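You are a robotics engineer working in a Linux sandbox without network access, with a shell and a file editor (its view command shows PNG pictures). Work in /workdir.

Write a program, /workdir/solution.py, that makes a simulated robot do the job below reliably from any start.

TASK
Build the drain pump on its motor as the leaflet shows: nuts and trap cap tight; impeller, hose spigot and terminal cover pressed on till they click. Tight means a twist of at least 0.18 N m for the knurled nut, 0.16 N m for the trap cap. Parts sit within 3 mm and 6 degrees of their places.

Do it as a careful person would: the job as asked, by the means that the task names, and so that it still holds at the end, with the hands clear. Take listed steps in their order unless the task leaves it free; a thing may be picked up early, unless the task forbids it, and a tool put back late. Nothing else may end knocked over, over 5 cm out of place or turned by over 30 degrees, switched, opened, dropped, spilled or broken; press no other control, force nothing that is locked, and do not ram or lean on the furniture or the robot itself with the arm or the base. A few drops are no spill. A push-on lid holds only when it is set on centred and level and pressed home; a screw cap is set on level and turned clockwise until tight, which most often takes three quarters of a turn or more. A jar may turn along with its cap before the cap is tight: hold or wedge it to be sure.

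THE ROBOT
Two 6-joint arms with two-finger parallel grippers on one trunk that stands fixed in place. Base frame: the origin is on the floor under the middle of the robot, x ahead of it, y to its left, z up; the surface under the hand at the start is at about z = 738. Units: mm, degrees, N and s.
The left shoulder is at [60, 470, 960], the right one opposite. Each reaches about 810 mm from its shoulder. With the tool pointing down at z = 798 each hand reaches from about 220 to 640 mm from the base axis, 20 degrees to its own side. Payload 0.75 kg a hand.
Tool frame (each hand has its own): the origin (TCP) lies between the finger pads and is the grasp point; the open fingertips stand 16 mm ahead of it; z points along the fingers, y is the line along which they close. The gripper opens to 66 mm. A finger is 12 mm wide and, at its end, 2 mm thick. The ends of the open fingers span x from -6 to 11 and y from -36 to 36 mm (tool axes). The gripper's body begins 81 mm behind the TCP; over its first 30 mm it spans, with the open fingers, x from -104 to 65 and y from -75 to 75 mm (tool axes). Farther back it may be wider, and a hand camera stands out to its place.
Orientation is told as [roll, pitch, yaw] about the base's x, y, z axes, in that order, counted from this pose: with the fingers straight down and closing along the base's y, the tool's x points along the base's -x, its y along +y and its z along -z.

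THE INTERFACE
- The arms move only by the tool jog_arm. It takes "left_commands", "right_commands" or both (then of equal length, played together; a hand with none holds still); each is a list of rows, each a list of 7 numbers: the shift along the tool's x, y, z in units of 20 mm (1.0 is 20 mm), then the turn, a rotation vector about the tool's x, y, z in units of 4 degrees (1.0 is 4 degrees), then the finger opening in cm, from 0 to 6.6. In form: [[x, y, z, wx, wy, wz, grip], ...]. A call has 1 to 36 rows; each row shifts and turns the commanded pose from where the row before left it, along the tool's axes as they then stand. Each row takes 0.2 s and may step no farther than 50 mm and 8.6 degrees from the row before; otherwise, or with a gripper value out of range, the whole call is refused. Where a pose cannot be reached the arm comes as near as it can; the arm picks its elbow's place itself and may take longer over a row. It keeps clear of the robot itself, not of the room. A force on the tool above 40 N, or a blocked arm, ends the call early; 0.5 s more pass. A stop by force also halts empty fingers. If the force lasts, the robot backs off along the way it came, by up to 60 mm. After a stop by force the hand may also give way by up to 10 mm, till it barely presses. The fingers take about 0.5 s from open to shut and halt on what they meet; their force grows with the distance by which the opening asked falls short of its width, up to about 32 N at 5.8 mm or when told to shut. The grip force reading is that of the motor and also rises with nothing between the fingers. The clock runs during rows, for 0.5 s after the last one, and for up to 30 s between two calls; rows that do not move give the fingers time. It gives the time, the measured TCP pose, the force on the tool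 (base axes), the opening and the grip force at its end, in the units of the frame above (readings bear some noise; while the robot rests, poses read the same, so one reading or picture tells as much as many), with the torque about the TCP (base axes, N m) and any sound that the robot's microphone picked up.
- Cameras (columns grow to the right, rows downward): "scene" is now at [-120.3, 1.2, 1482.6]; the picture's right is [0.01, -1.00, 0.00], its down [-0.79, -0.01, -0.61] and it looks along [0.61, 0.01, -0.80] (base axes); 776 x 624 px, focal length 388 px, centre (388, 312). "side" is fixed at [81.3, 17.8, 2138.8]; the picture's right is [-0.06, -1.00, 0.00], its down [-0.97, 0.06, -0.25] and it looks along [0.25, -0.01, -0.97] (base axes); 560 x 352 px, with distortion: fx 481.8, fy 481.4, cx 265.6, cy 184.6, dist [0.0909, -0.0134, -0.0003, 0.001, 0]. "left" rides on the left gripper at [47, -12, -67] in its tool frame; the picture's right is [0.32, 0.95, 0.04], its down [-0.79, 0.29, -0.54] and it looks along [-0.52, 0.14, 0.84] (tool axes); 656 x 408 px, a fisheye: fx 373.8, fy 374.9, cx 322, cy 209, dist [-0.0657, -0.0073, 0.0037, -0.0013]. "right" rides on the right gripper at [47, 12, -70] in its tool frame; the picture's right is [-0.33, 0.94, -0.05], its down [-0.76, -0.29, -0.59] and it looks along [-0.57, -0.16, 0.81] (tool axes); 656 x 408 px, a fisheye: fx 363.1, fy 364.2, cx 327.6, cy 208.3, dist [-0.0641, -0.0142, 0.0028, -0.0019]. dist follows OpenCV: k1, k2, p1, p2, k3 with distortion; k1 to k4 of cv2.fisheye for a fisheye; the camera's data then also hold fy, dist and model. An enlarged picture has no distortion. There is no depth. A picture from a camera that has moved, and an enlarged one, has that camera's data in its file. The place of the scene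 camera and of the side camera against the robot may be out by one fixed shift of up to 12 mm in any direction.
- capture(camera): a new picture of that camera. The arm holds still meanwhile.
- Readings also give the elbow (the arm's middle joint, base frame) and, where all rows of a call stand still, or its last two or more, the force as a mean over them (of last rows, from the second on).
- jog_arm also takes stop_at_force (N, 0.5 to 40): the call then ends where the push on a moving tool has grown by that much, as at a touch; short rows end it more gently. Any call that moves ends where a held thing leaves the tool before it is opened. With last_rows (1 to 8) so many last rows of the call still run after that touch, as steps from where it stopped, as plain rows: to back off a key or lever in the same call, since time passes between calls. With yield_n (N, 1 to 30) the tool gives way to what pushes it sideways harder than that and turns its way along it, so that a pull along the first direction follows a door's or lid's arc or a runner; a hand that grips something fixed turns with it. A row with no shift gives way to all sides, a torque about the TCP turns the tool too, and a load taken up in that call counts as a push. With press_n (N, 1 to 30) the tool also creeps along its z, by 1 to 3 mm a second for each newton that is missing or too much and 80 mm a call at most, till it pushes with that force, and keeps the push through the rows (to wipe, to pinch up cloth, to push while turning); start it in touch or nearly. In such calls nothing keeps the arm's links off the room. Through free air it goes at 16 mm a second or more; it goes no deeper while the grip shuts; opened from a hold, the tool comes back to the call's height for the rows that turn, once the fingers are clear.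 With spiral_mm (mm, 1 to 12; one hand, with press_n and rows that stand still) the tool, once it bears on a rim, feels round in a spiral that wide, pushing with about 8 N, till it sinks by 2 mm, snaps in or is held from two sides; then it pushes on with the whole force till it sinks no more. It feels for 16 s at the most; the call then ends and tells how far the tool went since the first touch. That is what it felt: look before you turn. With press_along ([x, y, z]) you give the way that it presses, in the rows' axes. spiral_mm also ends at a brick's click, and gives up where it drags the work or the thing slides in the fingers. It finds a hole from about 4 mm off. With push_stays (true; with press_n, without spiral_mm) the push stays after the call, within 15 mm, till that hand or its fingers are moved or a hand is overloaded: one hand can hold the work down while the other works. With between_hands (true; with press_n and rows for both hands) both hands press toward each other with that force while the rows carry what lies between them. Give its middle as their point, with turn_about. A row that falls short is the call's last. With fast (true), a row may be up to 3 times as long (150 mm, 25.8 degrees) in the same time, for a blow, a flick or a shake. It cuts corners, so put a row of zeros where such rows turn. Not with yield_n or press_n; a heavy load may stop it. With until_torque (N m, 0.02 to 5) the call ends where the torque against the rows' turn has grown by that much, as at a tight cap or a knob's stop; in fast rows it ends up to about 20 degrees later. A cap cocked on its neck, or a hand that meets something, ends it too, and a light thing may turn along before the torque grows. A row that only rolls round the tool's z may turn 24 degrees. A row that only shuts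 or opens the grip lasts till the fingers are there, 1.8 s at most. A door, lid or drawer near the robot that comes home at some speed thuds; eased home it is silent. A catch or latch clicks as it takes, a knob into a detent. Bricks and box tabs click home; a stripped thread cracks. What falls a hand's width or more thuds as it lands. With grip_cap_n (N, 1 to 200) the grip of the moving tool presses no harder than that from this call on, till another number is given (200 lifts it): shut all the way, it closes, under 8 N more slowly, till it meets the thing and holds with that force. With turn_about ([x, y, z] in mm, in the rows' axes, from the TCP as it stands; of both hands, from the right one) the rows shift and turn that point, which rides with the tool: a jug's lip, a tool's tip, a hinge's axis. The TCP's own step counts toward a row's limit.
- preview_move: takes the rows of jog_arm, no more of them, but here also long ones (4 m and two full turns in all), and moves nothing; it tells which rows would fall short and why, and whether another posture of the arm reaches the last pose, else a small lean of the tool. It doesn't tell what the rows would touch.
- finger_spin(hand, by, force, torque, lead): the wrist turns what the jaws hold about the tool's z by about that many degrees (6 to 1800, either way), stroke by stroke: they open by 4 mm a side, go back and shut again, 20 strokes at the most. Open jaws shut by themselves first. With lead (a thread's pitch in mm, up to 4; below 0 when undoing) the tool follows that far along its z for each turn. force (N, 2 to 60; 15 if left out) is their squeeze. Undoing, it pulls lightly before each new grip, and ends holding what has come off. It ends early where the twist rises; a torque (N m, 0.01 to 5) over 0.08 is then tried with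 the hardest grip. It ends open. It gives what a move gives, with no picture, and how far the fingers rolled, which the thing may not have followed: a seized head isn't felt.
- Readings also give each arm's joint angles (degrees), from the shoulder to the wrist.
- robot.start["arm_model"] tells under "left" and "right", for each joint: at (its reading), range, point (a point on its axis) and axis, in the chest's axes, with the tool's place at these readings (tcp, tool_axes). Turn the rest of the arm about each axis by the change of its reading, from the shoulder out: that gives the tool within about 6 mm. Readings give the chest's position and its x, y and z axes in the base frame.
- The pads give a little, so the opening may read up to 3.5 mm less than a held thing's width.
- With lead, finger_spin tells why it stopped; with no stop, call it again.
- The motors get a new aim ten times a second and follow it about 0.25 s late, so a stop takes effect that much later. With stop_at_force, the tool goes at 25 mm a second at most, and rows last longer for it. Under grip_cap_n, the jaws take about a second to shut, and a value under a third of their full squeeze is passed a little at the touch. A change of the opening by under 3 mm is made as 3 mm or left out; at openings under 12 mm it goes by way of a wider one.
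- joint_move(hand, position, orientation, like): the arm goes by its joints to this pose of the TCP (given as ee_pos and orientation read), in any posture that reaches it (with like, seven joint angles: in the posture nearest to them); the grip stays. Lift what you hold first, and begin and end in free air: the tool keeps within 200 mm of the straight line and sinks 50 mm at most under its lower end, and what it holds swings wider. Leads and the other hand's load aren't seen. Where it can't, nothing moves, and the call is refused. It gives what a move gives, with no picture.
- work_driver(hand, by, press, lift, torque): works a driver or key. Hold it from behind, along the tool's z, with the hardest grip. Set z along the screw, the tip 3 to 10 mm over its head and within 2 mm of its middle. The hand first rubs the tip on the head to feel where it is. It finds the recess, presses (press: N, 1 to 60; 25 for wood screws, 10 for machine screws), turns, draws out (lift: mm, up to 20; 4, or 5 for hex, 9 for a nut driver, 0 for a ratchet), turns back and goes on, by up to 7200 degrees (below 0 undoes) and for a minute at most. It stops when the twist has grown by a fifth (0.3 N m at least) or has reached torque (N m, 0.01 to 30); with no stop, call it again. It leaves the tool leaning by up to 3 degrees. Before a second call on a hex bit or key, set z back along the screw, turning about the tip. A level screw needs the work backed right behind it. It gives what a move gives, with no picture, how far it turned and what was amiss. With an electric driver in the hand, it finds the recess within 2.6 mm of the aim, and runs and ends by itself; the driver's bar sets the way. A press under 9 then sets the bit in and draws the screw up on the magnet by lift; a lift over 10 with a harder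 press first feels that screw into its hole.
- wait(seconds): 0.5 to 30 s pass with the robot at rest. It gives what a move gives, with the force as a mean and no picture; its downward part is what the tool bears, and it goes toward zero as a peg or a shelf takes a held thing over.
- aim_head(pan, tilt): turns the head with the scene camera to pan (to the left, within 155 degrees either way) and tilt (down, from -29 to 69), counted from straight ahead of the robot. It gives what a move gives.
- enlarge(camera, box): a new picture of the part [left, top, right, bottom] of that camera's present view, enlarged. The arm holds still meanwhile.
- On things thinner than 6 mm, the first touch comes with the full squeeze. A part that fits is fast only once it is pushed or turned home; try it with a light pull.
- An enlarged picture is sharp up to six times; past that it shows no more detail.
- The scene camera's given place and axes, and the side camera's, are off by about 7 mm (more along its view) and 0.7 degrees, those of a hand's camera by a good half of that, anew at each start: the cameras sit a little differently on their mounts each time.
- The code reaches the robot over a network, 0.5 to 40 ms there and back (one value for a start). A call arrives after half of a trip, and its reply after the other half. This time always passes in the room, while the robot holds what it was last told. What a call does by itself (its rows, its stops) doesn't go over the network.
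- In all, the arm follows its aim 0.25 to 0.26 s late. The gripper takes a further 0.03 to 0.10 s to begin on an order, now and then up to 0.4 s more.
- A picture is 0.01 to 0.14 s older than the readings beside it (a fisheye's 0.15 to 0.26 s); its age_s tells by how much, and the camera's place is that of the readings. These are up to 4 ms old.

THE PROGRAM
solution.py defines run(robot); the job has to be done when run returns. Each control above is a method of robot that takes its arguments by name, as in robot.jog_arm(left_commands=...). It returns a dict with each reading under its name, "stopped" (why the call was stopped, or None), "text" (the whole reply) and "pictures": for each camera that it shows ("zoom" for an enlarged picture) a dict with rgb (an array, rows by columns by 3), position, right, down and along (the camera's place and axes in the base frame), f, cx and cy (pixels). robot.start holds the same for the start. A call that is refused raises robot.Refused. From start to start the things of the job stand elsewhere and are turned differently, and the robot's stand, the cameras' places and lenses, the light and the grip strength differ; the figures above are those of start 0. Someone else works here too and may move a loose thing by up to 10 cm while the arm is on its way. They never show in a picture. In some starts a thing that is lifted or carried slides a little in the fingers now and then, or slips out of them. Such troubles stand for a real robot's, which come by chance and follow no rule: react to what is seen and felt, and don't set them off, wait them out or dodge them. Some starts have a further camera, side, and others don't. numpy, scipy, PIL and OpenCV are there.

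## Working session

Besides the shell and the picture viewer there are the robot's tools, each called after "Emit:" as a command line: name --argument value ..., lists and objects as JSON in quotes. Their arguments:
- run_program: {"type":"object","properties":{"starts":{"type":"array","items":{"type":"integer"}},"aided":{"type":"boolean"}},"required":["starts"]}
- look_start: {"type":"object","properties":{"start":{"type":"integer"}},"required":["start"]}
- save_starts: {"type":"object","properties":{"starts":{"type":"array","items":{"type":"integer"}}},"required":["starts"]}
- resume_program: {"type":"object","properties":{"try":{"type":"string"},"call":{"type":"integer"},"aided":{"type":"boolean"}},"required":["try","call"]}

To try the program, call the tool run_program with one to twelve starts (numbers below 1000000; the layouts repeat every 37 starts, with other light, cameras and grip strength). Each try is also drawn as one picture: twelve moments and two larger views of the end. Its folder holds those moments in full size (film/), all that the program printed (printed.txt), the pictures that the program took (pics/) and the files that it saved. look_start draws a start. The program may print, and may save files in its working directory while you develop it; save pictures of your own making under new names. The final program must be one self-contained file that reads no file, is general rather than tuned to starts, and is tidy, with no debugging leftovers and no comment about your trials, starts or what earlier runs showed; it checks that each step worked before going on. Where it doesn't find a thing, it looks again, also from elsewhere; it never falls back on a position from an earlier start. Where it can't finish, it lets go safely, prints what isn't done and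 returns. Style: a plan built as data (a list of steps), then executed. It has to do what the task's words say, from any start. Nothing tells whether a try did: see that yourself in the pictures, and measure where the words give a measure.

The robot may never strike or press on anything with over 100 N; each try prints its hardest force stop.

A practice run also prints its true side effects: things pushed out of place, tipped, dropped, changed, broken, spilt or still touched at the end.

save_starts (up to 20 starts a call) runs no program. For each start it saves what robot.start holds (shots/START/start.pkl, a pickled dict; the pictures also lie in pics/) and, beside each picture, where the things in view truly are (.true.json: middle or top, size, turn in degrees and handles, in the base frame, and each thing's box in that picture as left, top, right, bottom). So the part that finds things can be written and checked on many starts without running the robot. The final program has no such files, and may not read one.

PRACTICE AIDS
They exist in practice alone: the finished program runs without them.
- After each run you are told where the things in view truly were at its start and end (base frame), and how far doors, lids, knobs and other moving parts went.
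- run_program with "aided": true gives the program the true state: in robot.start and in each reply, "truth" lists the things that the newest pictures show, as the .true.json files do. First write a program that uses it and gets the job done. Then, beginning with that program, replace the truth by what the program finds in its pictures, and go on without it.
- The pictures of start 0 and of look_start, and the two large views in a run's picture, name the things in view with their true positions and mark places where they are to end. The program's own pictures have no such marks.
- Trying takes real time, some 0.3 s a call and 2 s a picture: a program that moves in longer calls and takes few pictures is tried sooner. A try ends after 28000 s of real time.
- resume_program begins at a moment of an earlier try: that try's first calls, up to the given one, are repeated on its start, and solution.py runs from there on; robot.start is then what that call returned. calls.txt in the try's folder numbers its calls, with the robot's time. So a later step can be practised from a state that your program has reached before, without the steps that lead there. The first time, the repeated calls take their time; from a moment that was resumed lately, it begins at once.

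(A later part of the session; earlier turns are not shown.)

```bash
cd /workdir && cat src/e_est.py src/f_arm.py
```

```text
# ---------------------------------------------------------------- what is known, and how well

class Belief:
    """One Kalman filter over the errors of arms and cameras and the places of the things."""

    def __init__(self):
        self.state, self.covariance, self.slots = np.zeros(0), np.zeros((0, 0)), {}

    def __getitem__(self, key):
        return self.state[self.slots[key]]

    def reset(self, key, value, deviation):
        if key not in self.slots:
            self.slots[key] = len(self.state) + np.arange(len(deviation))
            self.state = np.r_[self.state, np.zeros(len(deviation))]
            self.covariance = np.pad(self.covariance, (0, len(deviation)))
        at = self.slots[key]
        self.state[at] = value
        self.covariance[at] = self.covariance[:, at] = 0
        self.loosen(key, deviation)

    def deviation(self, key):
        return np.sqrt(self.covariance.diagonal()[self.slots[key]])

    def loosen(self, key, deviation):
        self.covariance[self.slots[key], self.slots[key]] += np.square(deviation)

    def fade(self, key, share, deviation):
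        at = self.slots[key]
        self.state[at] *= share
        self.covariance[at] *= share
        self.covariance[:, at] *= share
        self.loosen(key, np.multiply(deviation, math.sqrt(1 - share ** 2)))

    def _slope(self, predict, keys):
        back, slope = inv(predict()), np.zeros((6, len(self.state)))
        for i in np.concatenate([self.slots[key] for key in keys]):
            self.state[i] += 1e-5
            slope[:, i] = untwist(back @ predict()) * 1e5
            self.state[i] -= 1e-5
        return slope

    def spread(self, predict, keys):
        """Twists of one standard deviation of a predicted pose."""
        slope = self._slope(predict, keys)
        sizes, axes = np.linalg.eigh(slope @ self.covariance @ slope.T)
        return axes * np.sqrt(np.maximum(sizes, 1e-12))

    def update(self, predict, keys, fit, size, blur=0.16):
        """Takes in the fitted pose of a model of this size that is true to `blur` mm, unless it contradicts the belief."""
        sizes, axes = np.linalg.eigh(fit.information)
        whiten, before = (axes * np.sqrt(np.maximum(sizes, 0))).T, self.state.copy()
        errors = blur * whiten @ np.c_[np.diag([0.5, 0.5, 1.0, *[0.7 / size] * 3]), np.r_[inv(fit.pose)[:3, 3] / size, 0, 0, 0]]
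        noise = np.eye(6) + errors @ errors.T
        for _ in range(4):
            slope = whiten @ self._slope(predict, keys)
            miss = whiten @ untwist(inv(predict()) @ fit.pose) + slope @ (self.state - before)
            weight = np.linalg.inv(slope @ self.covariance @ slope.T + noise)
            gain = self.covariance @ slope.T @ weight
            step = before + gain @ miss - self.state
            self.state += step
            if norm(slope @ step) < 30:
                break
        if miss @ weight @ miss > 45:
            self.state = before
            return False
        keep = np.eye(len(before)) - gain @ slope
        self.covariance = keep @ self.covariance @ keep.T + gain @ noise @ gain.T
        return True


# ---------------------------------------------------------------- one arm

class Trouble(Exception):
    """A move or a check did not come out as it should."""


class Arm:
    """Drives one hand to true poses, allowing for the arm's errors and its joints' friction."""
    # joint zeros, joint gains, sag, link lengths, shoulder shift, shoulder tilt
    ERRORS = np.r_[np.array([1.5, 1.5, 1.5, 3, 2, 2]) * DEG, [0.007] * 6, [0.6 * DEG] * 2, 1.5, 1.5, 1.5, [3.0] * 3, [0.4 * DEG] * 2]
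    SLACK = np.r_[[0.35] * 3, [0.08 * DEG] * 3]
    STIFFNESS = np.array([43.0, 125, 160, 12, 42, 9]) * 1000    # N mm per radian
    FRICTION = np.array([0.13, 1.25, 0.52, 0.12, 0.28, 0.2]) * DEG
    SAG = np.array([0, -1.5, -0.45, 0, 0, 0]) * DEG
    WIDE = 66.0

    def __init__(self, robot, belief, side):
        self.robot, self.belief, self.side = robot, belief, side
        self.sign = 1 if side == "left" else -1
        self.shoulder = np.add(robot.start["chest position"], robot.start["arm_model"][side]["point"][1])
        self.parking = pose((280, 500 * self.sign, 1070), FINGERS_DOWN)
        self.keys = [(side, "errors"), (side, "slack"), (side, "mount")]
        for key, deviation in zip(self.keys, (self.ERRORS, self.SLACK, np.r_[[3.5] * 3, [0.3 * DEG] * 3])):
            belief.reset(key, 0, deviation)
        self.q, self.opening, self.holding, self.sounds, self.trim = None, self.WIDE, 0.0, "", np.zeros((2, 6))
        self.read(robot.start)
        self.aimed(self.q + self.band(self.q).mean(0))
        self.lens = robot.start["pictures"][side]
        self.bracket = inv(forward(self.q, self.shoulder)) @ View(self.lens).told

    def read(self, reply):
        side = self.side
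        axes = Rotation.from_euler("xyz", reply[side + "_orientation"], degrees=True).as_matrix() @ FINGERS_DOWN
        q = inverse(pose(reply[side + "_ee_pos"], axes), self.shoulder)
        joints = np.delete(reply[side + "_joint angles"], 2) * DEG * [-self.sign, 1, 1, -self.sign, 1, -self.sign]
        q = joints if q is None or np.abs(q - joints).max() > 0.5 * DEG else q
        if self.q is not None:
            self.belief.fade(self.keys[1], math.exp(-0.05 - norm(q - self.q) / (25 * DEG)), self.SLACK)
        self.q, self.reply, self.width = q, reply, reply[side + "_width"]
        self.sounds += reply.get("heard") or ""

    def aimed(self, q):
        """Notes the joint angles that the robot is known to aim at."""
        self.aim, self.sent = q, forward(q, self.shoulder)

    def pose(self, q=None):
        """The true pose of the tool at these joint readings."""
        q = self.q if q is None else q
        zeros, gains, sag, longer, shift, tilt = np.split(self.belief[self.keys[0]], [6, 12, 14, 17, 20])
        true = q + zeros + gains * (q - (0, 0.5, 1.2, 0, 1.5, 0))
        true[1:3] += sag * (self.load(q)[1:3] - 1)
        result = turned(forward(true, self.shoulder + shift, longer), (*tilt, 0), self.shoulder)
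        return result @ twist(self.belief[self.keys[1]])

    def zeros(self):
        return self.belief[self.keys[0]][:6]

    def mount(self):
        return self.bracket @ twist(self.belief[self.keys[2]])

    def camera(self):
        return self.pose() @ self.mount()

    def joints_for(self, target):
        """The joint readings that put the tool truly at this pose, or None."""
        aim = shifted(target, -self.belief[self.keys[0]][17:20])
        for _ in range(4):
            q = inverse(aim, self.shoulder)
            if q is None:
                return None
            q = q - self.zeros()
            miss = target @ inv(self.pose(q))
            aim = miss @ aim
            if norm(apply(miss, target[:3, 3]) - target[:3, 3]) < 0.02:
                break
        return q if (q > JOINT_LOW).all() and (q < JOINT_HIGH).all() else None

    def raised(self, tool, height):
        """This pose at no less than that height, drawn in if it would be out of reach."""
        tool = shifted(tool, Z * max(0.0, height - tool[2, 3]))
        wrist = tool[:3, 3] - HAND_LENGTH * tool[:3, 2] - self.shoulder
        return shifted(tool, -toward(heading(wrist)) * max(0.0, norm(wrist[:2]) - math.sqrt(596 ** 2 - wrist[2] ** 2)))

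    @staticmethod
    def load(q):
        """Weight borne by each joint, as a share of that with the arm well out."""
        forearm = math.sin(q[1] + q[2])
        return np.array([1, 0.75 * math.sin(q[1] + 0.2) + 0.46 * forearm, forearm, 1, 1, 1])

    def band(self, q):
        """How far the command leads each joint when it turns down and when it turns up."""
        load = self.load(q)
        return self.trim + self.SAG * load + np.outer((-1, 1), self.FRICTION * (0.42 + 0.58 * load))

    def strain(self, q, force):
        """The joints' deflection under a force at the fingertips."""
        wrench = np.r_[force, np.cross(16 * self.pose(q)[:3, 2], force)]
        return jacobian(q + self.zeros(), self.shoulder).T @ wrench / self.STIFFNESS

    def call(self, rows, **options):
        rows = [[*map(float, row / np.repeat([20, 4], 3)), self.opening / 10] for row in rows]
        self.read(self.robot.jog_arm(**{self.side + "_commands": rows}, **options))
        if self.reply["stopped"]:
            self.aimed(self.q)
            raise Trouble(f"the {self.side} arm was {self.reply['stopped']}")

    def home(self):
        """Goes to the parking place by its joints, after which the commanded pose is known exactly."""
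        self.read(self.robot.joint_move(hand=self.side, position=self.parking[:3, 3].tolist(), orientation=[0, 0, 0]))
        self.aimed(inverse(self.parking, self.shoulder))

    def torque(self):
        """The torque that resists a clockwise roll."""
        return -float(self.reply[self.side + "_torque"] @ forward(self.q, self.shoulder)[:3, 2])

    def grip(self, opening, squeeze=200):
        self.opening = float(np.clip(opening, 0, self.WIDE))
        self.call(np.zeros((2, 6)), grip_cap_n=squeeze)

    def command(self, aims):
        """Sends joint commands as rows. The robot takes rows to 0.1 mm and 0.01 degrees, so each
        row makes up for the rounding of the one before."""
        rows, aims = [], list(aims)
        while aims:
            way, step = aims[0] - self.aim, untwist(inv(self.sent) @ forward(aims[0], self.shoulder))
            count = max(norm(step[:3]) / 46, norm(step[3:]) / (8.2 * DEG), np.abs(way).max() / (12 * DEG))
            if not way[:5].any():
                step[:5], count = 0, abs(way[5]) / (23 * DEG)
            if count > 1:
                aims[:1] = [self.aim + way * share for share in np.linspace(0, 1, int(count) + 2)[1:]]
                continue
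            rows.append(np.r_[step[:3].round(1), (step[3:] / DEG).round(2)])
            self.aim, self.sent = aims.pop(0), self.sent @ twist(rows[-1] * np.repeat([1, DEG], 3))
            if len(rows) == 36 or not aims:
                self.call(rows)
                rows = []

    def roll(self, by):
        """Turns the last joint alone by so many degrees."""
        self.command([self.aim + (0, 0, 0, 0, 0, by * DEG)])

    def follow(self, path, push=None):
        """Leads the joints along a path of readings; push (N) builds up along it."""
        aims, at, lead = [], self.q, np.clip(self.aim - self.q, *self.band(self.q))
        for i, q in enumerate(path):
            low, high = self.band(q)
            moving = np.abs(q - at) > 0.05 * DEG
            lead = np.where(moving, np.where(q > at, high, low), lead)
            at = np.where(moving, q, at)
            aims.append(q + lead)
            if push is not None:
                strain = self.strain(q, np.broadcast_to(push, (len(path), 3))[i])
                aims[-1] = q + strain + np.where(moving, lead, np.clip(lead + 2 * strain, low, high))
        self.command(aims)

    def line(self, start, target, step=40.0):
        """Joint readings along the straight way between two true poses."""
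        shift, turn = target[:3, 3] - start[:3, 3], rotvec(target[:3, :3] @ start[:3, :3].T)
        count = int(max(norm(shift) / step, norm(turn) / (7 * DEG))) + 1
        path = [self.joints_for(pose(start[:3, 3] + share * shift, rot(share * turn) @ start[:3, :3]))
                for share in np.arange(1, count + 1) / count]
        if any(q is None for q in path):
            raise Trouble("the way is out of reach")
        return path

    def move(self, target, step=15.0, push=None):
        self.follow(self.line(self.pose(), target, step), push)

    def lift(self, by, step=10.0):
        self.move(self.raised(self.pose(), self.pose()[2, 3] + by), step)

    def press(self, force):
        self.follow([self.q] * 2, -force * Z)

    def relax(self):
        """Takes the push out of the joints without moving them."""
        slack = self.q + self.band(self.q).mean(0)
        self.command([(self.aim + slack) / 2, slack])

    def settle(self, target, within, point=PINCH):
        """Backs off upward and comes in again until a point of the tool rests over its place.
        The joints stick and slip, so every approach ends a little differently."""
        back = np.array([-0.35, -0.7, -0.9, 1.0, 1.6, -1.2]) * DEG
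        q = self.line(target, target)[0]
        for attempt in range(9):
            miss = apply(self.pose(), point) - apply(target, point)
            if norm(miss * (1, 1, 0.35)) < within * (1 + 0.12 * attempt) and norm(rotvec(inv(target) @ self.pose())) < 1.2 * within * DEG:
                break
            self.follow([q + back * share for share in (1, 1, 0.6, 0.3, 0.1, 0)])
            gap = np.clip(q - self.q, -DEG, DEG)
            self.trim[(back < 0) * 1, range(6)] += gap * np.where(np.abs(gap) > 0.3 * np.abs(back), 0.6, 0.3)
            self.trim = np.clip(self.trim, -0.7 * DEG, 0.7 * DEG)
        log("  settle", attempt, miss, self.trim[(back < 0) * 1, range(6)] / DEG)  # dev

    def look(self, point, half_angle):
        """An enlarged picture round a point, with the fingers masked out."""
        self.read(self.robot.wait(seconds=0.5))
        x, y, z = apply(inv(self.camera()), point)
        bent = math.atan2(math.hypot(x, y), z) / max(math.hypot(x, y), 1e-6) * self.lens["f"]
        rows, columns = self.lens["rgb"].shape[:2]
        half = half_angle * DEG * self.lens["f"]
        u, v = np.clip(self.lens["cx"] + bent * x, half, columns - half), np.clip(self.lens["cy"] + bent * y, 20, rows - 20)
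        box = [int(u - half), int(v - 20), int(u + half), int(v + 20)]
        view = View(self.robot.enlarge(camera=self.side, box=box)["pictures"]["zoom"])
        outlines = [[(8.8, -0.5, 16.6), (-1.9, -0.5, 16.6), (8.8, 3.2, 16.6), (-28, 7, -56), (18, 22, -26), (10, 7, -50), (0, 30, -50)],
                    [(19, 7, -22), (22, 40, -20), (26, 7, -36), (28, 40, -36), (0, 7, -56), (0, 60, -50)]]
        for side, outline in itertools.product((-1, 1), outlines):
            corners = apply(inv(self.mount()), [(x, side * (self.width / 2 + y), z) for x, y, z in outline])
            cv2.fillConvexPoly(view.free, cv2.convexHull(view.project(corners).clip(-9000, 9000).astype(np.int32)), 0)
        return view
```

```bash
cd /workdir && cat src/g_world.py src/g_xfind.py
```

```text
# ---------------------------------------------------------------- the things on the bench

class Thing:
    """A part that rides on the table, on a hand or on the motor. `step` is the one that fitted it,
    `origin` holds the poses of tool and part when it was last taken from the table."""
    step = origin = None

    def __init__(self, kind, bench):
        self.kind, self.bench, self.parent, self.anchor = kind, bench, None, None

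    @property
    def keys(self):
        return [self] + self.parent.keys

    @property
    def loose(self):
        return self.parent is self.bench and self is not self.bench.motor

    def put(self, parent, where, shifts, turns):
        """Notes a new pose, unsure by so many mm and degrees in the parent's axes."""
        self.parent, self.anchor = parent, inv(parent.pose()) @ where
        self.bench.belief.reset(self, 0, np.zeros(6))
        self.loosen(shifts, turns)

    def loosen(self, shifts, turns):
        self.bench.belief.loosen(self, np.r_[np.broadcast_to(shifts, 3), np.broadcast_to(turns, 3) * DEG])

    def pose(self):
        step = self.bench.belief[self]
        return self.parent.pose() @ pose(self.anchor[:3, 3] + step[:3], rot(step[3:]) @ self.anchor[:3, :3])

    def middle(self):
        return apply(self.pose(), Z * self.kind.model.height * self.bench.scale / 2)

    def cloud(self, where=None):
        return apply(self.pose() if where is None else where, self.kind.model.cloud * self.bench.scale)


class Bench:
    """The table and all that is known to stand on it."""
    keys = ["bench"]

    def __init__(self, belief):
        self.motor = Thing(KINDS["motor"], self)
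        self.belief, self.things, self.fallen = belief, [self.motor], []
        self.clutter, self.ground = np.zeros((0, 3)), np.zeros((0, 2))
        belief.reset("bench", [1.0, 738.0], [0.05, 7.0])

    @property
    def scale(self):
        return self.belief["bench"][0]

    @property
    def top(self):
        return self.belief["bench"][1]

    @property
    def doubt(self):
        """How unsure the size of a thing in a picture is, as a share."""
        return self.belief.deviation("bench")[0] + 0.01

    def pose(self):
        return pose(Z * self.top)

    def missing(self, kind):
        return (len(STUDS) if kind.model is NUT else 1) - sum(thing.kind is kind for thing in self.things)

    def nominal(self, where):
        return pose(where[:3, 3] / self.scale, where[:3, :3])

    def rest(self, thing, where, shift, turn):
        thing.put(self, where, (shift, shift, 0.15), (0.1, 0.1, turn))

    def obstacles(self, *but):
        """Points on everything that a hand has to keep clear of."""
        stand = [(181, y, z) for y in range(-650, 651, 10) for z in (780, 805, 835)]
        return np.vstack([stand, self.clutter] + [thing.cloud() for thing in self.things if thing not in but])

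    def see(self, eye, view, thing, least=0.33):
        """Fits a thing's model to a picture and learns from it; False if it is not there."""
        def predict():
            return self.nominal(inv(eye.camera()) @ thing.pose())

        keys, camera, model = list(dict.fromkeys(eye.keys + thing.keys + self.keys)), inv(eye.camera()), thing.kind.model
        sight = unit(apply(camera, thing.middle()))
        others = [(other.kind.model, self.nominal(camera @ other.pose())) for other in self.things if other is not thing
                  and norm(np.cross(sight, apply(camera, other.middle()))) < model.radius + other.kind.model.radius + 35]
        before = predict()  # dev
        fit = view.find(model, predict(), 1.3 * self.belief.spread(predict, keys), others)
        fit = view.refine(model, fit.pose, spread_about(pose(Z * model.height / 2), 2.0, 1.5), others, widths=(2.0, 1.1))
        seen = fit.support > least and fit.count > 25 and self.belief.update(predict, keys, fit, max(model.radius, model.height / 3), 0.8 if model is GASKET else 0.16)
        show(view, thing, fit, others, seen, before)  # dev
        return seen


# ---------------------------------------------------------------- finding things

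class Head:
    """The scene camera."""
    keys = ["head"]

    def __init__(self, robot, belief):
        self.robot, self.belief, self.told = robot, belief, None
        belief.reset("head", 0, np.r_[8, 8, 11, [0.7 * DEG] * 3])

    def camera(self):
        return self.told @ twist(self.belief["head"])

    def look(self):
        """One picture of the whole table, put together from enlarged ones."""
        self.robot.aim_head(pan=0, tilt=53)
        self.robot.wait(seconds=0.5)
        picture = self.robot.capture(camera="scene")["pictures"]["scene"]
        whole = View(picture)
        self.told, (width, height) = whole.told, whole.size // 3 + 3
        bottom = int(min(whole.project(apply(inv(whole.told), (170, 0, 738)))[1], whole.size[1]))
        boxes = [[int(left), int(top), int(left + width), int(top + height)] for left in np.linspace(0, whole.size[0] - width, 3)
                 for top in (max(bottom - 1.5 * height, 0), bottom - height)]
        return stitched(picture, boxes[0][1], bottom, [self.robot.enlarge(camera="scene", box=box)["pictures"]["zoom"] for box in boxes])


def stitched(picture, top, bottom, tiles):
    """Those rows of the picture at three times its size, with the tiles laid over it."""
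    result = dict(picture, f=3 * picture["f"], cx=3 * picture["cx"], cy=3 * (picture["cy"] - top),
                  rgb=cv2.resize(picture["rgb"][top:bottom], None, fx=3, fy=3))
    for tile in tiles:
        k = result["f"] / tile["f"]
        move = [[k, 0, result["cx"] - 0.5 - k * (tile["cx"] - 0.5)], [0, k, result["cy"] - 0.5 - k * (tile["cy"] - 0.5)]]
        cv2.warpAffine(tile["rgb"], np.array(move), result["rgb"].shape[1::-1], result["rgb"], borderMode=cv2.BORDER_TRANSPARENT)
    return View(result)


class Chart:
    """A picture's colours laid out on the table's plane, a cell to a millimetre."""
    CORNER, SIZE, FARTHEST = np.array([150, -780]), (780, 1560), 860

    def __init__(self, bench, view, camera):
        self.bench, self.view, self.camera, self.eye = bench, view, camera, camera[:3, 3]
        cells = np.dstack([*np.indices(self.SIZE, np.float32) + self.CORNER[:, None, None], np.full(self.SIZE, bench.top)]).astype(np.float32)
        seen = cv2.transform(cells, inv(camera)[:3])
        pixels = view.project(seen).astype(np.float32)
        clear = (cv2.remap(view.free, pixels, None, cv2.INTER_NEAREST) > 0) & (seen[..., 2] < 2.2 * (self.eye[2] - bench.top))
        clear &= cells[..., 0] + (self.eye[0] - cells[..., 0]) * (835 - bench.top) / (self.eye[2] - bench.top) > 178
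        r, g, b = np.log(cv2.GaussianBlur(cv2.remap(view.rgb, pixels, None, cv2.INTER_LINEAR).astype(np.float32), (0, 0), 0.8) + 8).transpose(2, 0, 1)
        redness, warmth, light = r - g, (r + g) / 2 - b, np.maximum(r, g)
        middle = clear & (warmth > 0.15) & (np.abs(cells[..., 0] - 470) < 230) & (np.abs(cells[..., 1]) < 600)
        middle[0, 0] = True
        red, warm = np.median(redness[middle]), np.median(warmth[middle])
        plain = (middle & (np.abs(redness - red) < 0.12) & (np.abs(warmth - warm) < 0.2)).astype(np.float32)
        self.light = light - (cv2.blur(light * plain, (201, 201)) + 0.01 * np.median(light[middle])) / (cv2.blur(plain, (201, 201)) + 0.01)
        self.colours = np.select(
            [~clear, (b - r > 0.5) & (b - g > 0.22), (redness < -0.27) & (g - b > 0.12), redness > max(0.5, red + 0.27),
             (self.light < -0.75) & (warmth < 0.75 * warm) | (self.light < -1.3), warmth < 0.55 * warm, (warmth > warm + 0.45) & (self.light > -0.6)],
            [UNSEEN, BLUE, GREEN, RED, BLACK, PALE, YELLOW], WOOD).astype(np.uint8)
        self.wood = self.colours == WOOD
        wide = cv2.morphologyEx(np.uint8(self.colours == BLACK), cv2.MORPH_OPEN, np.ones((1, 161)))
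        self.colours[wide > 0] = UNSEEN
        _, patches = cv2.connectedComponents(cv2.morphologyEx(np.uint8(self.wood), cv2.MORPH_OPEN, np.ones((41, 41))))
        boards = np.uint8(np.isin(patches, np.unique(patches[middle])) & (patches > 0))
        self.table = cv2.fillConvexPoly(boards, cv2.convexHull(cv2.findNonZero(boards)), 1) if boards.any() else boards

    def cell(self, points):
        """The cells in front of which these points appear."""
        rays = points - self.eye
        return np.round(self.eye[:2] + rays[..., :2] * (self.bench.top - self.eye[2]) / rays[..., 2:] - self.CORNER).astype(np.int32)

    def cover(self, thing):
        outline = cv2.convexHull(self.cell(thing.cloud())[:, ::-1].copy())
        self.colours[(cv2.dilate(cv2.fillConvexPoly(0 * self.colours, outline, 1), np.ones((5, 5))) > 0) & ~self.wood] = UNSEEN

    def shows(self, points):
        """The share of these points that are in open view."""
        cells = np.clip(self.cell(points), 0, np.subtract(self.SIZE, 1))
        return np.mean(self.colours[tuple(cells.T)] != UNSEEN)

    def blobs(self, kind, count):
        """The cells that look most like the middle of such a thing, with wood all round it."""
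        size = int(1.3 * kind.model.radius + 0.35 * kind.model.height)
        if kind.paint == [WOOD]:
            slope = np.hypot(cv2.Sobel(self.light, -1, 1, 0), cv2.Sobel(self.light, -1, 0, 1))
            inner = np.clip(slope - np.percentile(slope[self.wood], 97), 0, 0.3) * 10 * cv2.erode(np.uint8(self.wood), np.ones((15, 15)))
        else:
            inner = np.isin(self.colours, kind.paint[:1] + [colour for colour, *_ in kind.paint[1:]])
            widest = 261 if kind.model is MOTOR else min(int(1.5 * size) + 20 | 1, 115)
            inner = inner * cv2.morphologyEx(np.uint8(~self.wood), cv2.MORPH_TOPHAT, np.ones((widest, widest)))
        inner = inner * self.table
        inner[self.FARTHEST - self.CORNER[0]:] = 0
        mass = cv2.blur(cv2.blur(np.float32(inner), (size, size)), (size, size))
        _, _, boxes, middles = cv2.connectedComponentsWithStats(cv2.dilate(np.uint8(inner > 0), np.ones((5, 5))))
        cells = [*np.argwhere((mass > 0.04) & (mass >= cv2.dilate(mass, np.ones((size // 2 | 1,) * 2)))),
                 *middles[(boxes[:, 2:4].max(1) > 0.6 * size) & (boxes[:, 2:4].max(1) < 2.6 * size), ::-1].astype(int)]
        merit, found = mass * cv2.blur(np.float32(self.wood | (self.colours == UNSEEN)), (2 * size + 50,) * 2) ** 2, []
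        for cell in sorted(cells, key=lambda cell: -merit[tuple(cell)]):
            if merit[tuple(cell)] > 0.012 and all(norm(cell - other) > size / 3 for other in found):
                found.append(cell)
        return found[:count]

    def placed(self, kind, cell, axes):
        """The pose with these axes in which the thing rests on the table and appears at that cell."""
        middle = axes[:, 2] * kind.model.height * self.bench.scale / 2
        height = middle[2] - (kind.model.cloud @ axes[2]).min() * self.bench.scale
        ray = np.r_[cell + self.CORNER, self.bench.top] - self.eye
        return pose(self.eye + ray * (1 + height / ray[2]) - middle, axes)

    def match(self, kind, cell, axes, riders):
        """Slides the thing's painted outline round a cell. Gives the best likeness and the pose there."""
        size = math.hypot(kind.model.radius, kind.model.height / 2)
        step = int(size / 42) + 1
        half, play = int((1.25 * size + 9) / step), int((12 + 0.35 * size) / step)
        grid = (np.indices((2 * half + 1,) * 2).reshape(2, -1).T - half) * step + cell + self.CORNER
        where = self.placed(kind, cell, axes)
        nearest, paint = np.full(len(grid), np.inf), np.full(len(grid), WOOD)
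        for part, offset in [(kind, np.eye(4))] + riders:
            eye, points = (apply(inv(where @ offset), p) / self.bench.scale for p in (self.eye, np.c_[grid, 0 * paint + self.bench.top]))
            share = part.model.first_hit(eye, points)
            hit = np.flatnonzero(share < nearest)
            nearest[hit], paint[hit] = share[hit], part.paint[0]
            for colour, normal, beyond in part.paint[1:]:
                paint[hit[(eye + share[hit, None] * (points[hit] - eye)) @ normal > beyond]] = colour
        paint = paint.reshape(2 * half + 1, -1)
        rim = np.abs(cv2.distanceTransform(np.uint8(paint == WOOD), cv2.DIST_L2, 3) - 3.5) < 2.1
        rows, columns = (np.clip(at + step * np.arange(-half - play, half + play + 1), 0, most - 1) for at, most in zip(cell, self.SIZE))
        patch = self.colours[np.ix_(rows, columns)]
        layers = [(np.select([patch == WOOD, patch == UNSEEN], [0, -0.1], -0.8), rim / rim.sum())]
        layers += [(np.select([patch == WOOD, patch == UNSEEN, patch == colour], [0, 0.55, 1], 0.45), (paint == colour) / (paint != WOOD).sum())
                   for colour in np.unique(paint)[1:]]
        _, best, _, at = cv2.minMaxLoc(sum(cv2.matchTemplate(np.float32(seen), np.float32(shape), cv2.TM_CCORR) for seen, shape in layers))
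        return best, self.placed(kind, cell + step * (np.array(at[::-1]) - play), axes)

    def sighting(self, kind, cell, riders=()):
        """The likeness and the pose of such a thing near that cell, by its colours and then by its edges."""
        guesses = []
        for rank, (tip, spin) in enumerate(kind.postures):
            full = 360 if tip % 180 else kind.period or (90 if kind.model.lines else 1)
            turns = [rot(Z * yaw * DEG) @ rot(Y * tip * DEG) @ rot(Z * spin * DEG) for yaw in range(0, full, 15)]
            if kind.paint == [WOOD]:
                guesses += [(0.6, self.placed(kind, cell, axes), rank, 11) for axes in turns[:12]]
            else:
                guesses += [(*guess, rank, 2.5) for guess in sorted((self.match(kind, cell, axes, list(riders)) for axes in turns), key=lambda guess: -guess[0])[:3]]
        least, results = max(0.5, max(guess[0] for guess in guesses) - 0.12), [(-math.inf, 0.0, None)]
        for likeness, where, rank, shift in guesses:
            if likeness > least:
                spread = spread_about(pose(Z * kind.model.height / 2, where[:3, :3].T), (shift, shift, 0), (0, 0, 6))
                start = self.bench.nominal(inv(self.camera) @ where)
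                fit = self.view.find(kind.model, start, np.c_[spread, np.r_[inv(start)[:3, 3] * self.bench.doubt, 0, 0, 0]])
                found = self.camera @ fit.pose
                where = self.placed(kind, self.cell(apply(found, Z * kind.model.height / 2)), found[:3, :3])
                results.append((likeness + (fit.support - 0.3) * (fit.count / 150) ** 0.4 - (0.02 if kind in self.bench.fallen else 0.15) * bool(rank), likeness + fit.support, where))
        return max(results, key=lambda result: result[0])[1:]

    def clutter(self):
        """Points on the fronts of the large things that stand on the table and are no part of the job."""
        wood = cv2.morphologyEx(np.uint8(self.wood), cv2.MORPH_OPEN, np.ones((25, 25)))
        table = cv2.erode(self.table, np.ones((81, 81)), borderValue=0)
        bulk = cv2.morphologyEx(np.uint8(~self.wood & (self.colours != UNSEEN)), cv2.MORPH_CLOSE, np.ones((9, 9)))
        bulk = cv2.morphologyEx(bulk, cv2.MORPH_OPEN, np.ones((25, 25))) & (cv2.blur(np.float32(self.colours == BLACK), (61, 61)) < 0.35)
        points = [np.zeros((0, 3))]
        for cell in np.argwhere((bulk & table)[::12, ::12]) * 12:
            foot = cell + self.CORNER
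            way, far = unit(foot - self.eye[:2]), norm(foot - self.eye[:2])
            ray = tuple(np.clip(cell + np.outer(np.arange(-30, 620, 10), way), 0, np.subtract(self.SIZE, 1)).astype(int).T)
            if foot[0] > 480 and abs(foot[1]) < 660 and not bulk[ray][:3].all():
                length = 10 * np.argmax(np.r_[(wood & table)[ray][3:], 1])
                points.append([(*foot, z) for z in self.bench.top + np.arange(0, (self.eye[2] - self.bench.top) * length / (far + length) + 9, 18)])
        return np.vstack(points)

    def ground(self):
        """A grid of places that lie well inside the table's edges."""
        return np.argwhere(cv2.erode(self.table, np.ones((61, 61)), borderValue=0)[::12, ::12]) * 12.0 + self.CORNER


def take_stock(bench, eye, view, ruled_out=()):
    """Checks the known things against a picture, forgets those that are gone and looks for all that are missing."""
    chart, motor = Chart(bench, view, eye.camera()), bench.motor
    if motor.parent:
        motor.loosen((2, 2, 0), (0, 0, 1))
    if not motor.parent or chart.shows(motor.cloud()) > 0.75 and not bench.see(eye, view, motor, 0.4):
        riders = [(thing.kind, inv(motor.pose()) @ thing.pose()) for thing in bench.things if thing.parent is motor]
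        score, where = max([(0, None)] + [chart.sighting(motor.kind, cell, riders) for cell in chart.blobs(motor.kind, 3)], key=lambda found: found[0])
        if score > 1.1:
            bench.rest(motor, where, 30, 5)
        if score <= 1.1 or not bench.see(eye, view, motor):
            raise Trouble("the motor is not in sight")
        chart = Chart(bench, view, eye.camera())
    for thing in sorted(bench.things, key=lambda thing: (thing.loose, -thing.kind.model.radius)):
        if thing.loose and chart.shows(thing.cloud()) > 0.75 and not bench.see(eye, view, thing, 0.4):
            bench.things.remove(thing)
        else:
            chart.cover(thing)
    for least in (1.4, 1.12):
        sightings = [(*chart.sighting(kind, cell), kind) for kind in KINDS.values() if bench.missing(kind)
                     for cell in chart.blobs(kind, (2 if least > 1.3 else 7) + 2 * bench.missing(kind))]
        for score, where, kind in sorted(sightings, key=lambda found: -found[0]):
            if score > least and bench.missing(kind) and chart.shows(apply(where, kind.model.cloud)) > (0.3 if score > 1.45 else 0.7) \
                    and not any(other is kind and norm(place - where[:3, 3]) < 30 for other, place in ruled_out):
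                thing = Thing(kind, bench)
                bench.things.append(thing)
                bench.rest(thing, where, 25, 6)
                bench.see(eye, view, thing)
                chart.cover(thing)
                log("found", kind.name, score, thing.middle(), tilt(where))  # dev
    return chart
```

```bash
cd /workdir && cat src/h_plan.py devtail.py lg.sh build.py
```

```text
# ---------------------------------------------------------------- choosing holds and ways

Hold = namedtuple("Hold", "arm lean yaw grip")
Pull = namedtuple("Pull", "cost hold post poses swept in_the_way")
YAWS = range(0, 360, 15)
UPRIGHT_REACH, POST_GRIP = 562, Grip(69, 13.8)
LEANS = (0, 15, 28, 34, 40, 46, 52)
CARRY_LEANS = (*LEANS, 62, 75, 90, 105, 118, 128, 134, 140, 146, 160, 180, -40, -90, -140)


class Planner:
    def __init__(self, bench, arms):
        self.bench, self.arms = bench, arms

    def grasp(self, hold):
        """The tool's pose in the frame of the part that it holds."""
        side = hold.arm.sign * hold.grip.wall * self.bench.scale
        axes = rot(-X * hold.arm.sign * hold.grip.cant * DEG) @ rot(-Y * hold.lean * DEG) @ FINGERS_DOWN
        pinch = pose((0, side, (hold.grip.height - 6) * self.bench.scale + 6), axes)
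        return upright((0, 0, 0), hold.yaw * DEG) @ pinch @ pose(-WALL_PINCH if side else -PINCH - 2.0 * X * bool(hold.lean))

    def width(self, kind, hold):
        return self.bench.scale * (36 if kind.model is COVER and 45 < hold.yaw % 180 < 135 else hold.grip.width)

    def effort(self, arm, tool, opening, obstacles):
        """How awkward this pose is for the arm; infinite where it is out of reach or blocked."""
        wrist = tool[:3, 3] - HAND_LENGTH * tool[:3, 2] - arm.shoulder
        span = max(norm(wrist), norm(wrist + 30 * Z))
        if tool[2, 2] > -0.5 or abs(tool[2, 1]) > 0.55 or not 150 < span < 594:
            return math.inf
        q = inverse(tool, arm.shoulder) - arm.zeros()
        if (q < JOINT_LOW + JOINT_MARGIN).any() or (q > JOINT_HIGH - JOINT_MARGIN).any() or q[4] < 15 * DEG or abs(q[3]) > 110 * DEG:
            return math.inf
        room = min(hand_room(apply(inv(tool), obstacles), opening), apply(tool, HAND_CORNERS)[:, 2].min() - self.bench.top)
        if room < 1.5 or apply(tool, 14 * Z)[2] - abs(tool[2, 1]) * opening / 2 < self.bench.top + 1:
            return math.inf
        return 30 / room + max(0, span - 560) / 25 + (q[5] / 2) ** 4 + 3 * (1 + tool[2, 2]) + 6 * abs(tool[2, 1]) + 0.15 / q[4] ** 2

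    def holds(self, kind, where, grip, leans, obstacles, yaws=None):
        """All ways of holding a part at this pose, with their efforts."""
        obstacles = obstacles[np.hypot(*(obstacles - where[:3, 3])[:, :2].T) < 260]
        yaws = yaws or (YAWS[::6] if kind.model is COVER else YAWS)
        options = {}
        arms = [arm for arm in self.arms if norm((where[:3, 3] - arm.shoulder)[:2]) < 790]
        leans = [lean for lean in leans if abs(abs(lean) - tilt(where)) < 60]
        for arm, lean, yaw in itertools.product(arms, leans, yaws):
            hold = Hold(arm, lean, yaw, grip)
            effort = self.effort(arm, where @ self.grasp(hold), min(self.width(kind, hold) + 8, Arm.WIDE), obstacles)
            if effort < math.inf:
                options[hold] = effort
        return options

    @staticmethod
    def matches(first, second, period=0):
        """(effort, hold, hold) for the best way of going from each first hold to a second one."""
        def key(hold):
            return hold._replace(yaw=hold.yaw % period if period else 0)

        best = {key(hold): hold for hold in sorted(second, key=second.get, reverse=True)}
        return [(effort + second[best[key(hold)]], hold, best[key(hold)]) for hold, effort in first.items() if key(hold) in best]

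    def spots(self, thing, obstacles):
        """Free places on the table: the roomiest in each zone of the arms' reach, and many more."""
        grid = self.bench.ground[(np.abs(self.bench.ground - (425, 0)) < (175, 500)).all(1)]
        room = cKDTree(obstacles[:, :2]).query(grid)[0] - max(thing.kind.model.radius, 22) * self.bench.scale
        for other in self.bench.things:
            if other is not thing:
                outline = cv2.convexHull(other.cloud()[:, :2].astype(np.float32))
                near = np.flatnonzero(np.hypot(*(grid - other.middle()[:2]).T) < other.kind.model.radius)
                room[[i for i in near if cv2.pointPolygonTest(outline, tuple(grid[i]), False) > 0]] = 0
        merit = np.minimum(room, 60) - 0.03 * np.hypot(*(grid - thing.middle()[:2]).T)
        far = [np.hypot(*(grid - arm.shoulder[:2]).T) for arm in self.arms]
        found = {}
        for (own, other), (near, reach) in itertools.product((far, far[::-1]), [(560, 560), (560, 650), (560, 700), (650, 650), (470, 2000)]):
            fits = np.flatnonzero((own < near) & (own > 330) & (other < reach) & (room > 14))
            if len(fits):
                found[fits[merit[fits].argmax()]] = True
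        more = []
        for i in np.argsort(np.maximum(*far) - 4 * np.minimum(room, 35)):
            if room[i] > 8 and len(more) < 45 and np.hypot(*(grid[more] - grid[i]).T).min(initial=99) > 40:
                more.append(i)
        return grid[list(found)], grid[more]

    def resting(self, thing, spot, axes):
        where = pose((*spot, 0), axes) @ pose(-Z * thing.kind.model.height / 2)
        return shifted(where, Z * (self.bench.top - thing.cloud(where)[:, 2].min()))

    def carry_holds(self, kind, where, obstacles):
        """All ways of holding a part at this pose to move it over the table."""
        if kind.waist.wall:
            return self.holds(kind, where, kind.waist, LEANS, obstacles)
        holds = self.holds(kind, where, kind.waist, CARRY_LEANS, obstacles)
        if kind.model is COVER:
            askew = self.holds(kind, where, kind.waist, LEANS, obstacles, [*YAWS[1::6], *YAWS[5::6]])
            holds.update({hold: effort + 4.5 for hold, effort in askew.items()})
        if abs(tilt(where) - 90) < 10 and kind.model.height < 55 and not kind.model.lines:
            for cant in (-90, 90):
                ends = self.holds(kind, where, Grip(kind.model.height / 2, kind.model.height, 0, cant), (0,), obstacles)
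                holds.update({hold: effort + 6 for hold, effort in ends.items()})
        return holds

    def first_hop(self, thing, remaining, keep_out=None):
        """The first of the fewest moves over the table after which the part stands well.
        remaining(pose) is the effort left from such a pose. Gives the hold, and the pose and hold to set it down."""
        kind, obstacles = thing.kind, self.bench.obstacles(thing)
        picks, period = self.carry_holds(kind, thing.pose(), obstacles), kind.period
        best, more = self.spots(thing, obstacles if keep_out is None else np.vstack([obstacles, keep_out]))
        standing = [rot(Z * yaw * DEG) for yaw in range(0, period or 1, 30)]
        lying = [rot(Z * yaw * DEG) @ rot(Y * 90 * DEG) for yaw in (45, 135, 225, 315) if tilt(thing.pose()) > 20]
        stops, efforts = [], []
        for spots, postures in ((best, standing), (more, standing), (best, lying)) if picks else ():
            for spot, axes in itertools.product(spots, postures):
                where = self.resting(thing, spot, axes)
                stops.append((where, {hold: effort for hold, effort in self.carry_holds(kind, where, obstacles).items() if effort < 8}))
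                efforts.append(remaining(where) if tilt(axes) < 20 or keep_out is not None else math.inf)
            for _ in range(3):
                onward = {}
                for (where, holds), rest in zip(stops, efforts):
                    for hold, effort in holds.items():
                        if effort + rest < onward.get(hold, (math.inf,))[0]:
                            onward[hold] = effort + rest, where
                totals = {hold: effort for hold, (effort, _) in onward.items()}
                efforts = [min([rest] + [8 + match[0] for match in self.matches(holds, totals, period)]) for (_, holds), rest in zip(stops, efforts)]
            ways = self.matches(picks, totals, period)
            if ways:
                _, pick, place = min(ways, key=lambda way: way[0])
                return pick, onward[place][1], place
        raise Trouble(f"no way to move the {kind.name}")

    def shortfall(self, where, sites):
        """How far the worst of these sites lies beyond an upright hand's reach, with the motor at this pose."""
        def distance(arm, site):
            out = (apply(where, np.array([*site, 0]) * self.bench.scale) - arm.shoulder)[:2]
            # The axis keeps well inside, which leaves room to pass parts between the hands.
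            # The wrist cannot turn its camera straight outward, so the hand leans out over a cover on the far side.
            return norm(out) + 62 * (site == AXIS or site == TERMINALS and unit(out) @ where[:2, 1] < -0.91)

        return max(min(distance(arm, site) for arm in self.arms) for site in set(sites)) - UPRIGHT_REACH

    def pull(self, sites):
        """The best way to draw the motor by a post toward a shoulder until these sites are within reach."""
        bench, motor, pulls = self.bench, self.bench.motor, []
        loose = [thing for thing in bench.things if thing.loose]
        fixed = bench.obstacles(*[thing for thing in loose if thing.kind.waist])
        plate = np.array(list(itertools.product(np.linspace(-75, 75, 11), np.linspace(-105, 80, 13), [0]))) * bench.scale
        for arm, stud in itertools.product(self.arms, STUDS):
            post, poses = pose(np.array([*stud, 0]) * bench.scale), [motor.pose()]
            foot = (poses[0] @ post)[:3, 3]
            way = unit((arm.shoulder - foot) * (1, 1, 0))
            while len(poses) < 34 and self.shortfall(poses[-1], sites) > -8:
                balance = apply(poses[-1], -20 * Y)
                poses.append(shifted(turned(poses[-1], np.cross((poses[-1] @ post)[:3, 3] - balance, way) * 9e-4, balance), 10 * way))
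            holds = self.holds(motor.kind, poses[0] @ post, POST_GRIP, LEANS, fixed[np.hypot(*(fixed - foot)[:, :2].T) > 8.5])
            efforts = {hold: effort + self.effort(arm, poses[-1] @ post @ self.grasp(hold), 22, bench.obstacles(*bench.things))
                       for hold, effort in holds.items() if hold.arm is arm and (foot - poses[0][:3, 3]) @ way > -10}
            if min(efforts.values(), default=math.inf) < math.inf:
                hold, swept = min(efforts, key=efforts.get), np.vstack([apply(where, plate) for where in poses[::-2]])
                room = {thing: cKDTree(swept[:, :2]).query(thing.cloud()[:, :2])[0] for thing in loose}
                hands = [inv(where @ post @ self.grasp(hold)) for where in poses[::-2]]
                ahead = [thing for thing in loose if (thing.middle() - motor.middle()) @ way > 0]
                in_the_way = [thing for thing in ahead if thing.kind.waist
                              and min(room[thing].min() - 18, *(hand_room(apply(hand, thing.cloud()), 40) - 10 for hand in hands)) < 0]
                rubbing = sum(np.mean(room[thing] < 12) ** 0.5 for thing in ahead if not thing.kind.waist)
                cost = (10 * len(poses) + 4 * efforts[hold] + 2 * norm(rotvec(inv(poses[0]) @ poses[-1])) / DEG
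                        + sum(20 + 1.2 * thing.kind.model.radius for thing in in_the_way) + 1500 * rubbing)
                pulls.append(Pull(cost, hold, post, poses, swept, in_the_way))
        if not pulls:
            raise Trouble("the motor is out of reach")
        return min(pulls, key=lambda pull: pull.cost)

    def way(self, arm, target, load=None):
        """Joint readings up, across at a clear height and down to the target."""
        start, obstacles = arm.pose(), self.bench.obstacles(load)
        tree = cKDTree(obstacles)
        carried = apply(inv(start), load.cloud()[::3]) if load else np.array([PINCH])
        for height in self.bench.top + np.arange(70, 400, 30):
            up, over = arm.raised(start, height), arm.raised(target, height)
            rise, first, fall = arm.line(start, up), arm.line(over, over)[0], arm.line(over, target, 25.0)
            count = int(max(norm((over - up)[:3, 3]) / 36, np.abs(first - rise[-1]).max() / (7 * DEG))) + 1
            across = [rise[-1] + (first - rise[-1]) * i / count for i in range(count + 1)]
            if all(hand_room(apply(inv(tool), obstacles), arm.WIDE) > 24 and tree.query(apply(tool, carried), distance_upper_bound=26)[0].min() > 26
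                   and apply(tool, carried)[:, 2].min() > self.bench.top + 35 for tool in map(arm.pose, across)):
                break
        return rise + across + fall
import pickle,time,io,os,sys,types,traceback
np.set_printoptions(precision=2,suppress=True,linewidth=200)
DEV=types.SimpleNamespace(n=0,t=0,pic=0,file=None,truth=None,job=None)
def log(*a):
    if DEV.file is None: DEV.file=open('log.txt','w')
    print('%d %.0f'%(DEV.n,DEV.t),*[round(float(x),2) if isinstance(x,(float,np.floating)) else x for x in a],file=DEV.file,flush=True)
def show(view,thing,fit,others,seen,before):
    if not hasattr(view,'im'):
        DEV.pic+=1; view.no=DEV.pic; view.im=(255*(view.rgb[:,:,::-1]/255.)**.65).astype(np.uint8).copy()
        cv2.drawContours(view.im,cv2.findContours(1-view.free,cv2.RETR_LIST,cv2.CHAIN_APPROX_SIMPLE)[0],-1,(160,80,0),1)
    for p in view.samples(thing.kind.model,fit.pose,others,9)[0]: cv2.circle(view.im,(int(p[0]*16),int(p[1]*16)),14,(0,255,0) if seen else (0,0,255),-1,cv2.LINE_AA,4)
    os.makedirs('v',exist_ok=True); cv2.imwrite('v/%03d.jpg'%view.no,view.im)
    log('  see',view.no,thing.kind.name,'ok' if seen else 'NO',fit.support,fit.count,(untwist(inv(before)@fit.pose)*[1,1,1,57.3,57.3,57.3]).round(1))
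class Spy:
    def __init__(s,r): s.r=r; s.start=r.start; s.Refused=r.Refused
    def __getattr__(s,k):
        def f(**kw):
            o=getattr(s.r,k)(**kw); DEV.n+=1; DEV.t=o.get('t',DEV.t); DEV.truth=o.get('truth') or DEV.truth
            odd={k:v for k,v in o.items() if v and not k.startswith(('left','right','chest','head')) and k not in('t','text','pictures','truth')}
            if odd: log('   !',k,odd)
            if k=='finger_spin': log('   !',o['text'][:400].split('\nt:')[0])
            return o
        return f
SHARED={**{('kind',k):v for k,v in KINDS.items()},**{('model',k):v.model for k,v in KINDS.items()}}
def checkpoint(job,name):
    class P(pickle.Pickler):
        def persistent_id(s,o):
            if isinstance(o,Spy): return 'robot'
            if isinstance(o,type) and globals().get(o.__name__) is o: return ('class',o.__name__)
            if isinstance(o,(Kind,Model)): return next(k for k,v in SHARED.items() if v is o)
    os.makedirs('cp',exist_ok=True)
    with open('cp/%s.pkl'%name,'wb') as f: P(f).dump((DEV.n,DEV.pic,job))
    log('CHECKPOINT',name,'call',DEV.n)
def restore(robot,path):
    class U(pickle.Unpickler):
        def persistent_load(s,k): return robot if k=='robot' else globals()[k[1]] if k[0]=='class' else SHARED[k]
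    DEV.n,DEV.pic,job=U(open(path,'rb')).load()
    return job
NAMES={'pump motor':'motor','pump housing':'housing'}
def get_truth(job):
    T=job.robot.capture(camera='scene').get('truth') or []
    for t in T: t['name']=NAMES.get(t['name'],t['name'])
    return T
def truth_report(job,step):
    T=DEV.truth or []
    m=[t for t in T if t['name'].endswith('motor')]
    if not m: return
    m=m[0]; s=m['size'][1]/185; M=upright([*m['centre'][:2],m['foot_top_z'][0]],m['yaw']*DEG)@pose([0,12.5*s,0])
    for t in T:
        c=apply(inv(M),t['centre'])/s-(*step.site,step.seat+KINDS[step.part].model.height/2)-np.array([5.8,12.8,0])*(step.part=='housing')
        if NAMES.get(t['name'],t['name'])==step.part and norm(c[:2])<50: log('  TRUTH',step.part,c.round(1),'tilt',t.get('tilt'),'yaw',t.get('yaw'),'motor',m['centre'][:2],m['yaw'])
def truth_moves(job):
    if not DEV.truth: return
    for t in get_truth(job):
        e=[th.middle()-t['centre'] for th in job.bench.things if th.kind.name==t['name'] and th.parent]
        if t['name'] in KINDS and min(map(norm,e),default=99)>(22 if t['name'] in('motor','housing') else 10): log('  MOVED',t['name'],t['centre'],'tilt',t.get('tilt'),'by',min(map(norm,e),default=None))
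def spied(f):
    return lambda robot: f(Spy(robot))
def resumed(path,first,last=13):
    def g(robot):
        job=restore(Spy(robot),path)
        if first=='p': job.attempt(job.arrange)
        for i in range(0 if first=='p' else first,last):
            checkpoint(job,i); job.attempt(job.fit,PLAN[i])
        checkpoint(job,last); job.stand_down()
    return g
def guarded(f):
    def g(robot):
        try: f(robot)
        except Exception as e: log(traceback.format_exc(limit=-4)); print('EXC',repr(e)[:150])
    return g
#!/bin/bash
# lg.sh run [from-call] [exclude regex]
awk -v n=${2:-0} '($1+0>=n || $1 !~ /^[0-9]+$/)' runs/$1*/log.txt | grep -v -E "${3:-see .* ok|held|CHECKPOINT o}" | cut -c1-200 | tr -s ' '
import sys,glob,os,re
names=sys.argv[1]
code=''.join(open(f).read() for f in sorted(glob.glob('/workdir/src/*.py')) if names in('all','final') or os.path.basename(f)[0] in names)
if names=='final': code=''.join(l for l in code.splitlines(True) if not l.rstrip().endswith('# dev'))
for f in sys.argv[2:]: code+='\n\n'+(open(f).read() if f.endswith('.py') else f+'\n')
open('/workdir/solution.py','w').write(code); compile(code,'solution.py','exec')
import ast,builtins
tree=ast.parse(code); bound=set(dir(builtins))
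for n in ast.walk(tree):
    if isinstance(n,ast.Name) and not isinstance(n.ctx,ast.Load): bound.add(n.id)
    elif isinstance(n,(ast.FunctionDef,ast.ClassDef,ast.ExceptHandler)): bound.add(n.name)
    elif isinstance(n,ast.arg): bound.add(n.arg)
    elif isinstance(n,ast.alias): bound.add(n.asname or n.name)
bad={n.id for n in ast.walk(tree) if isinstance(n,ast.Name)}-bound
if bad: print('UNDEFINED',bad)
```

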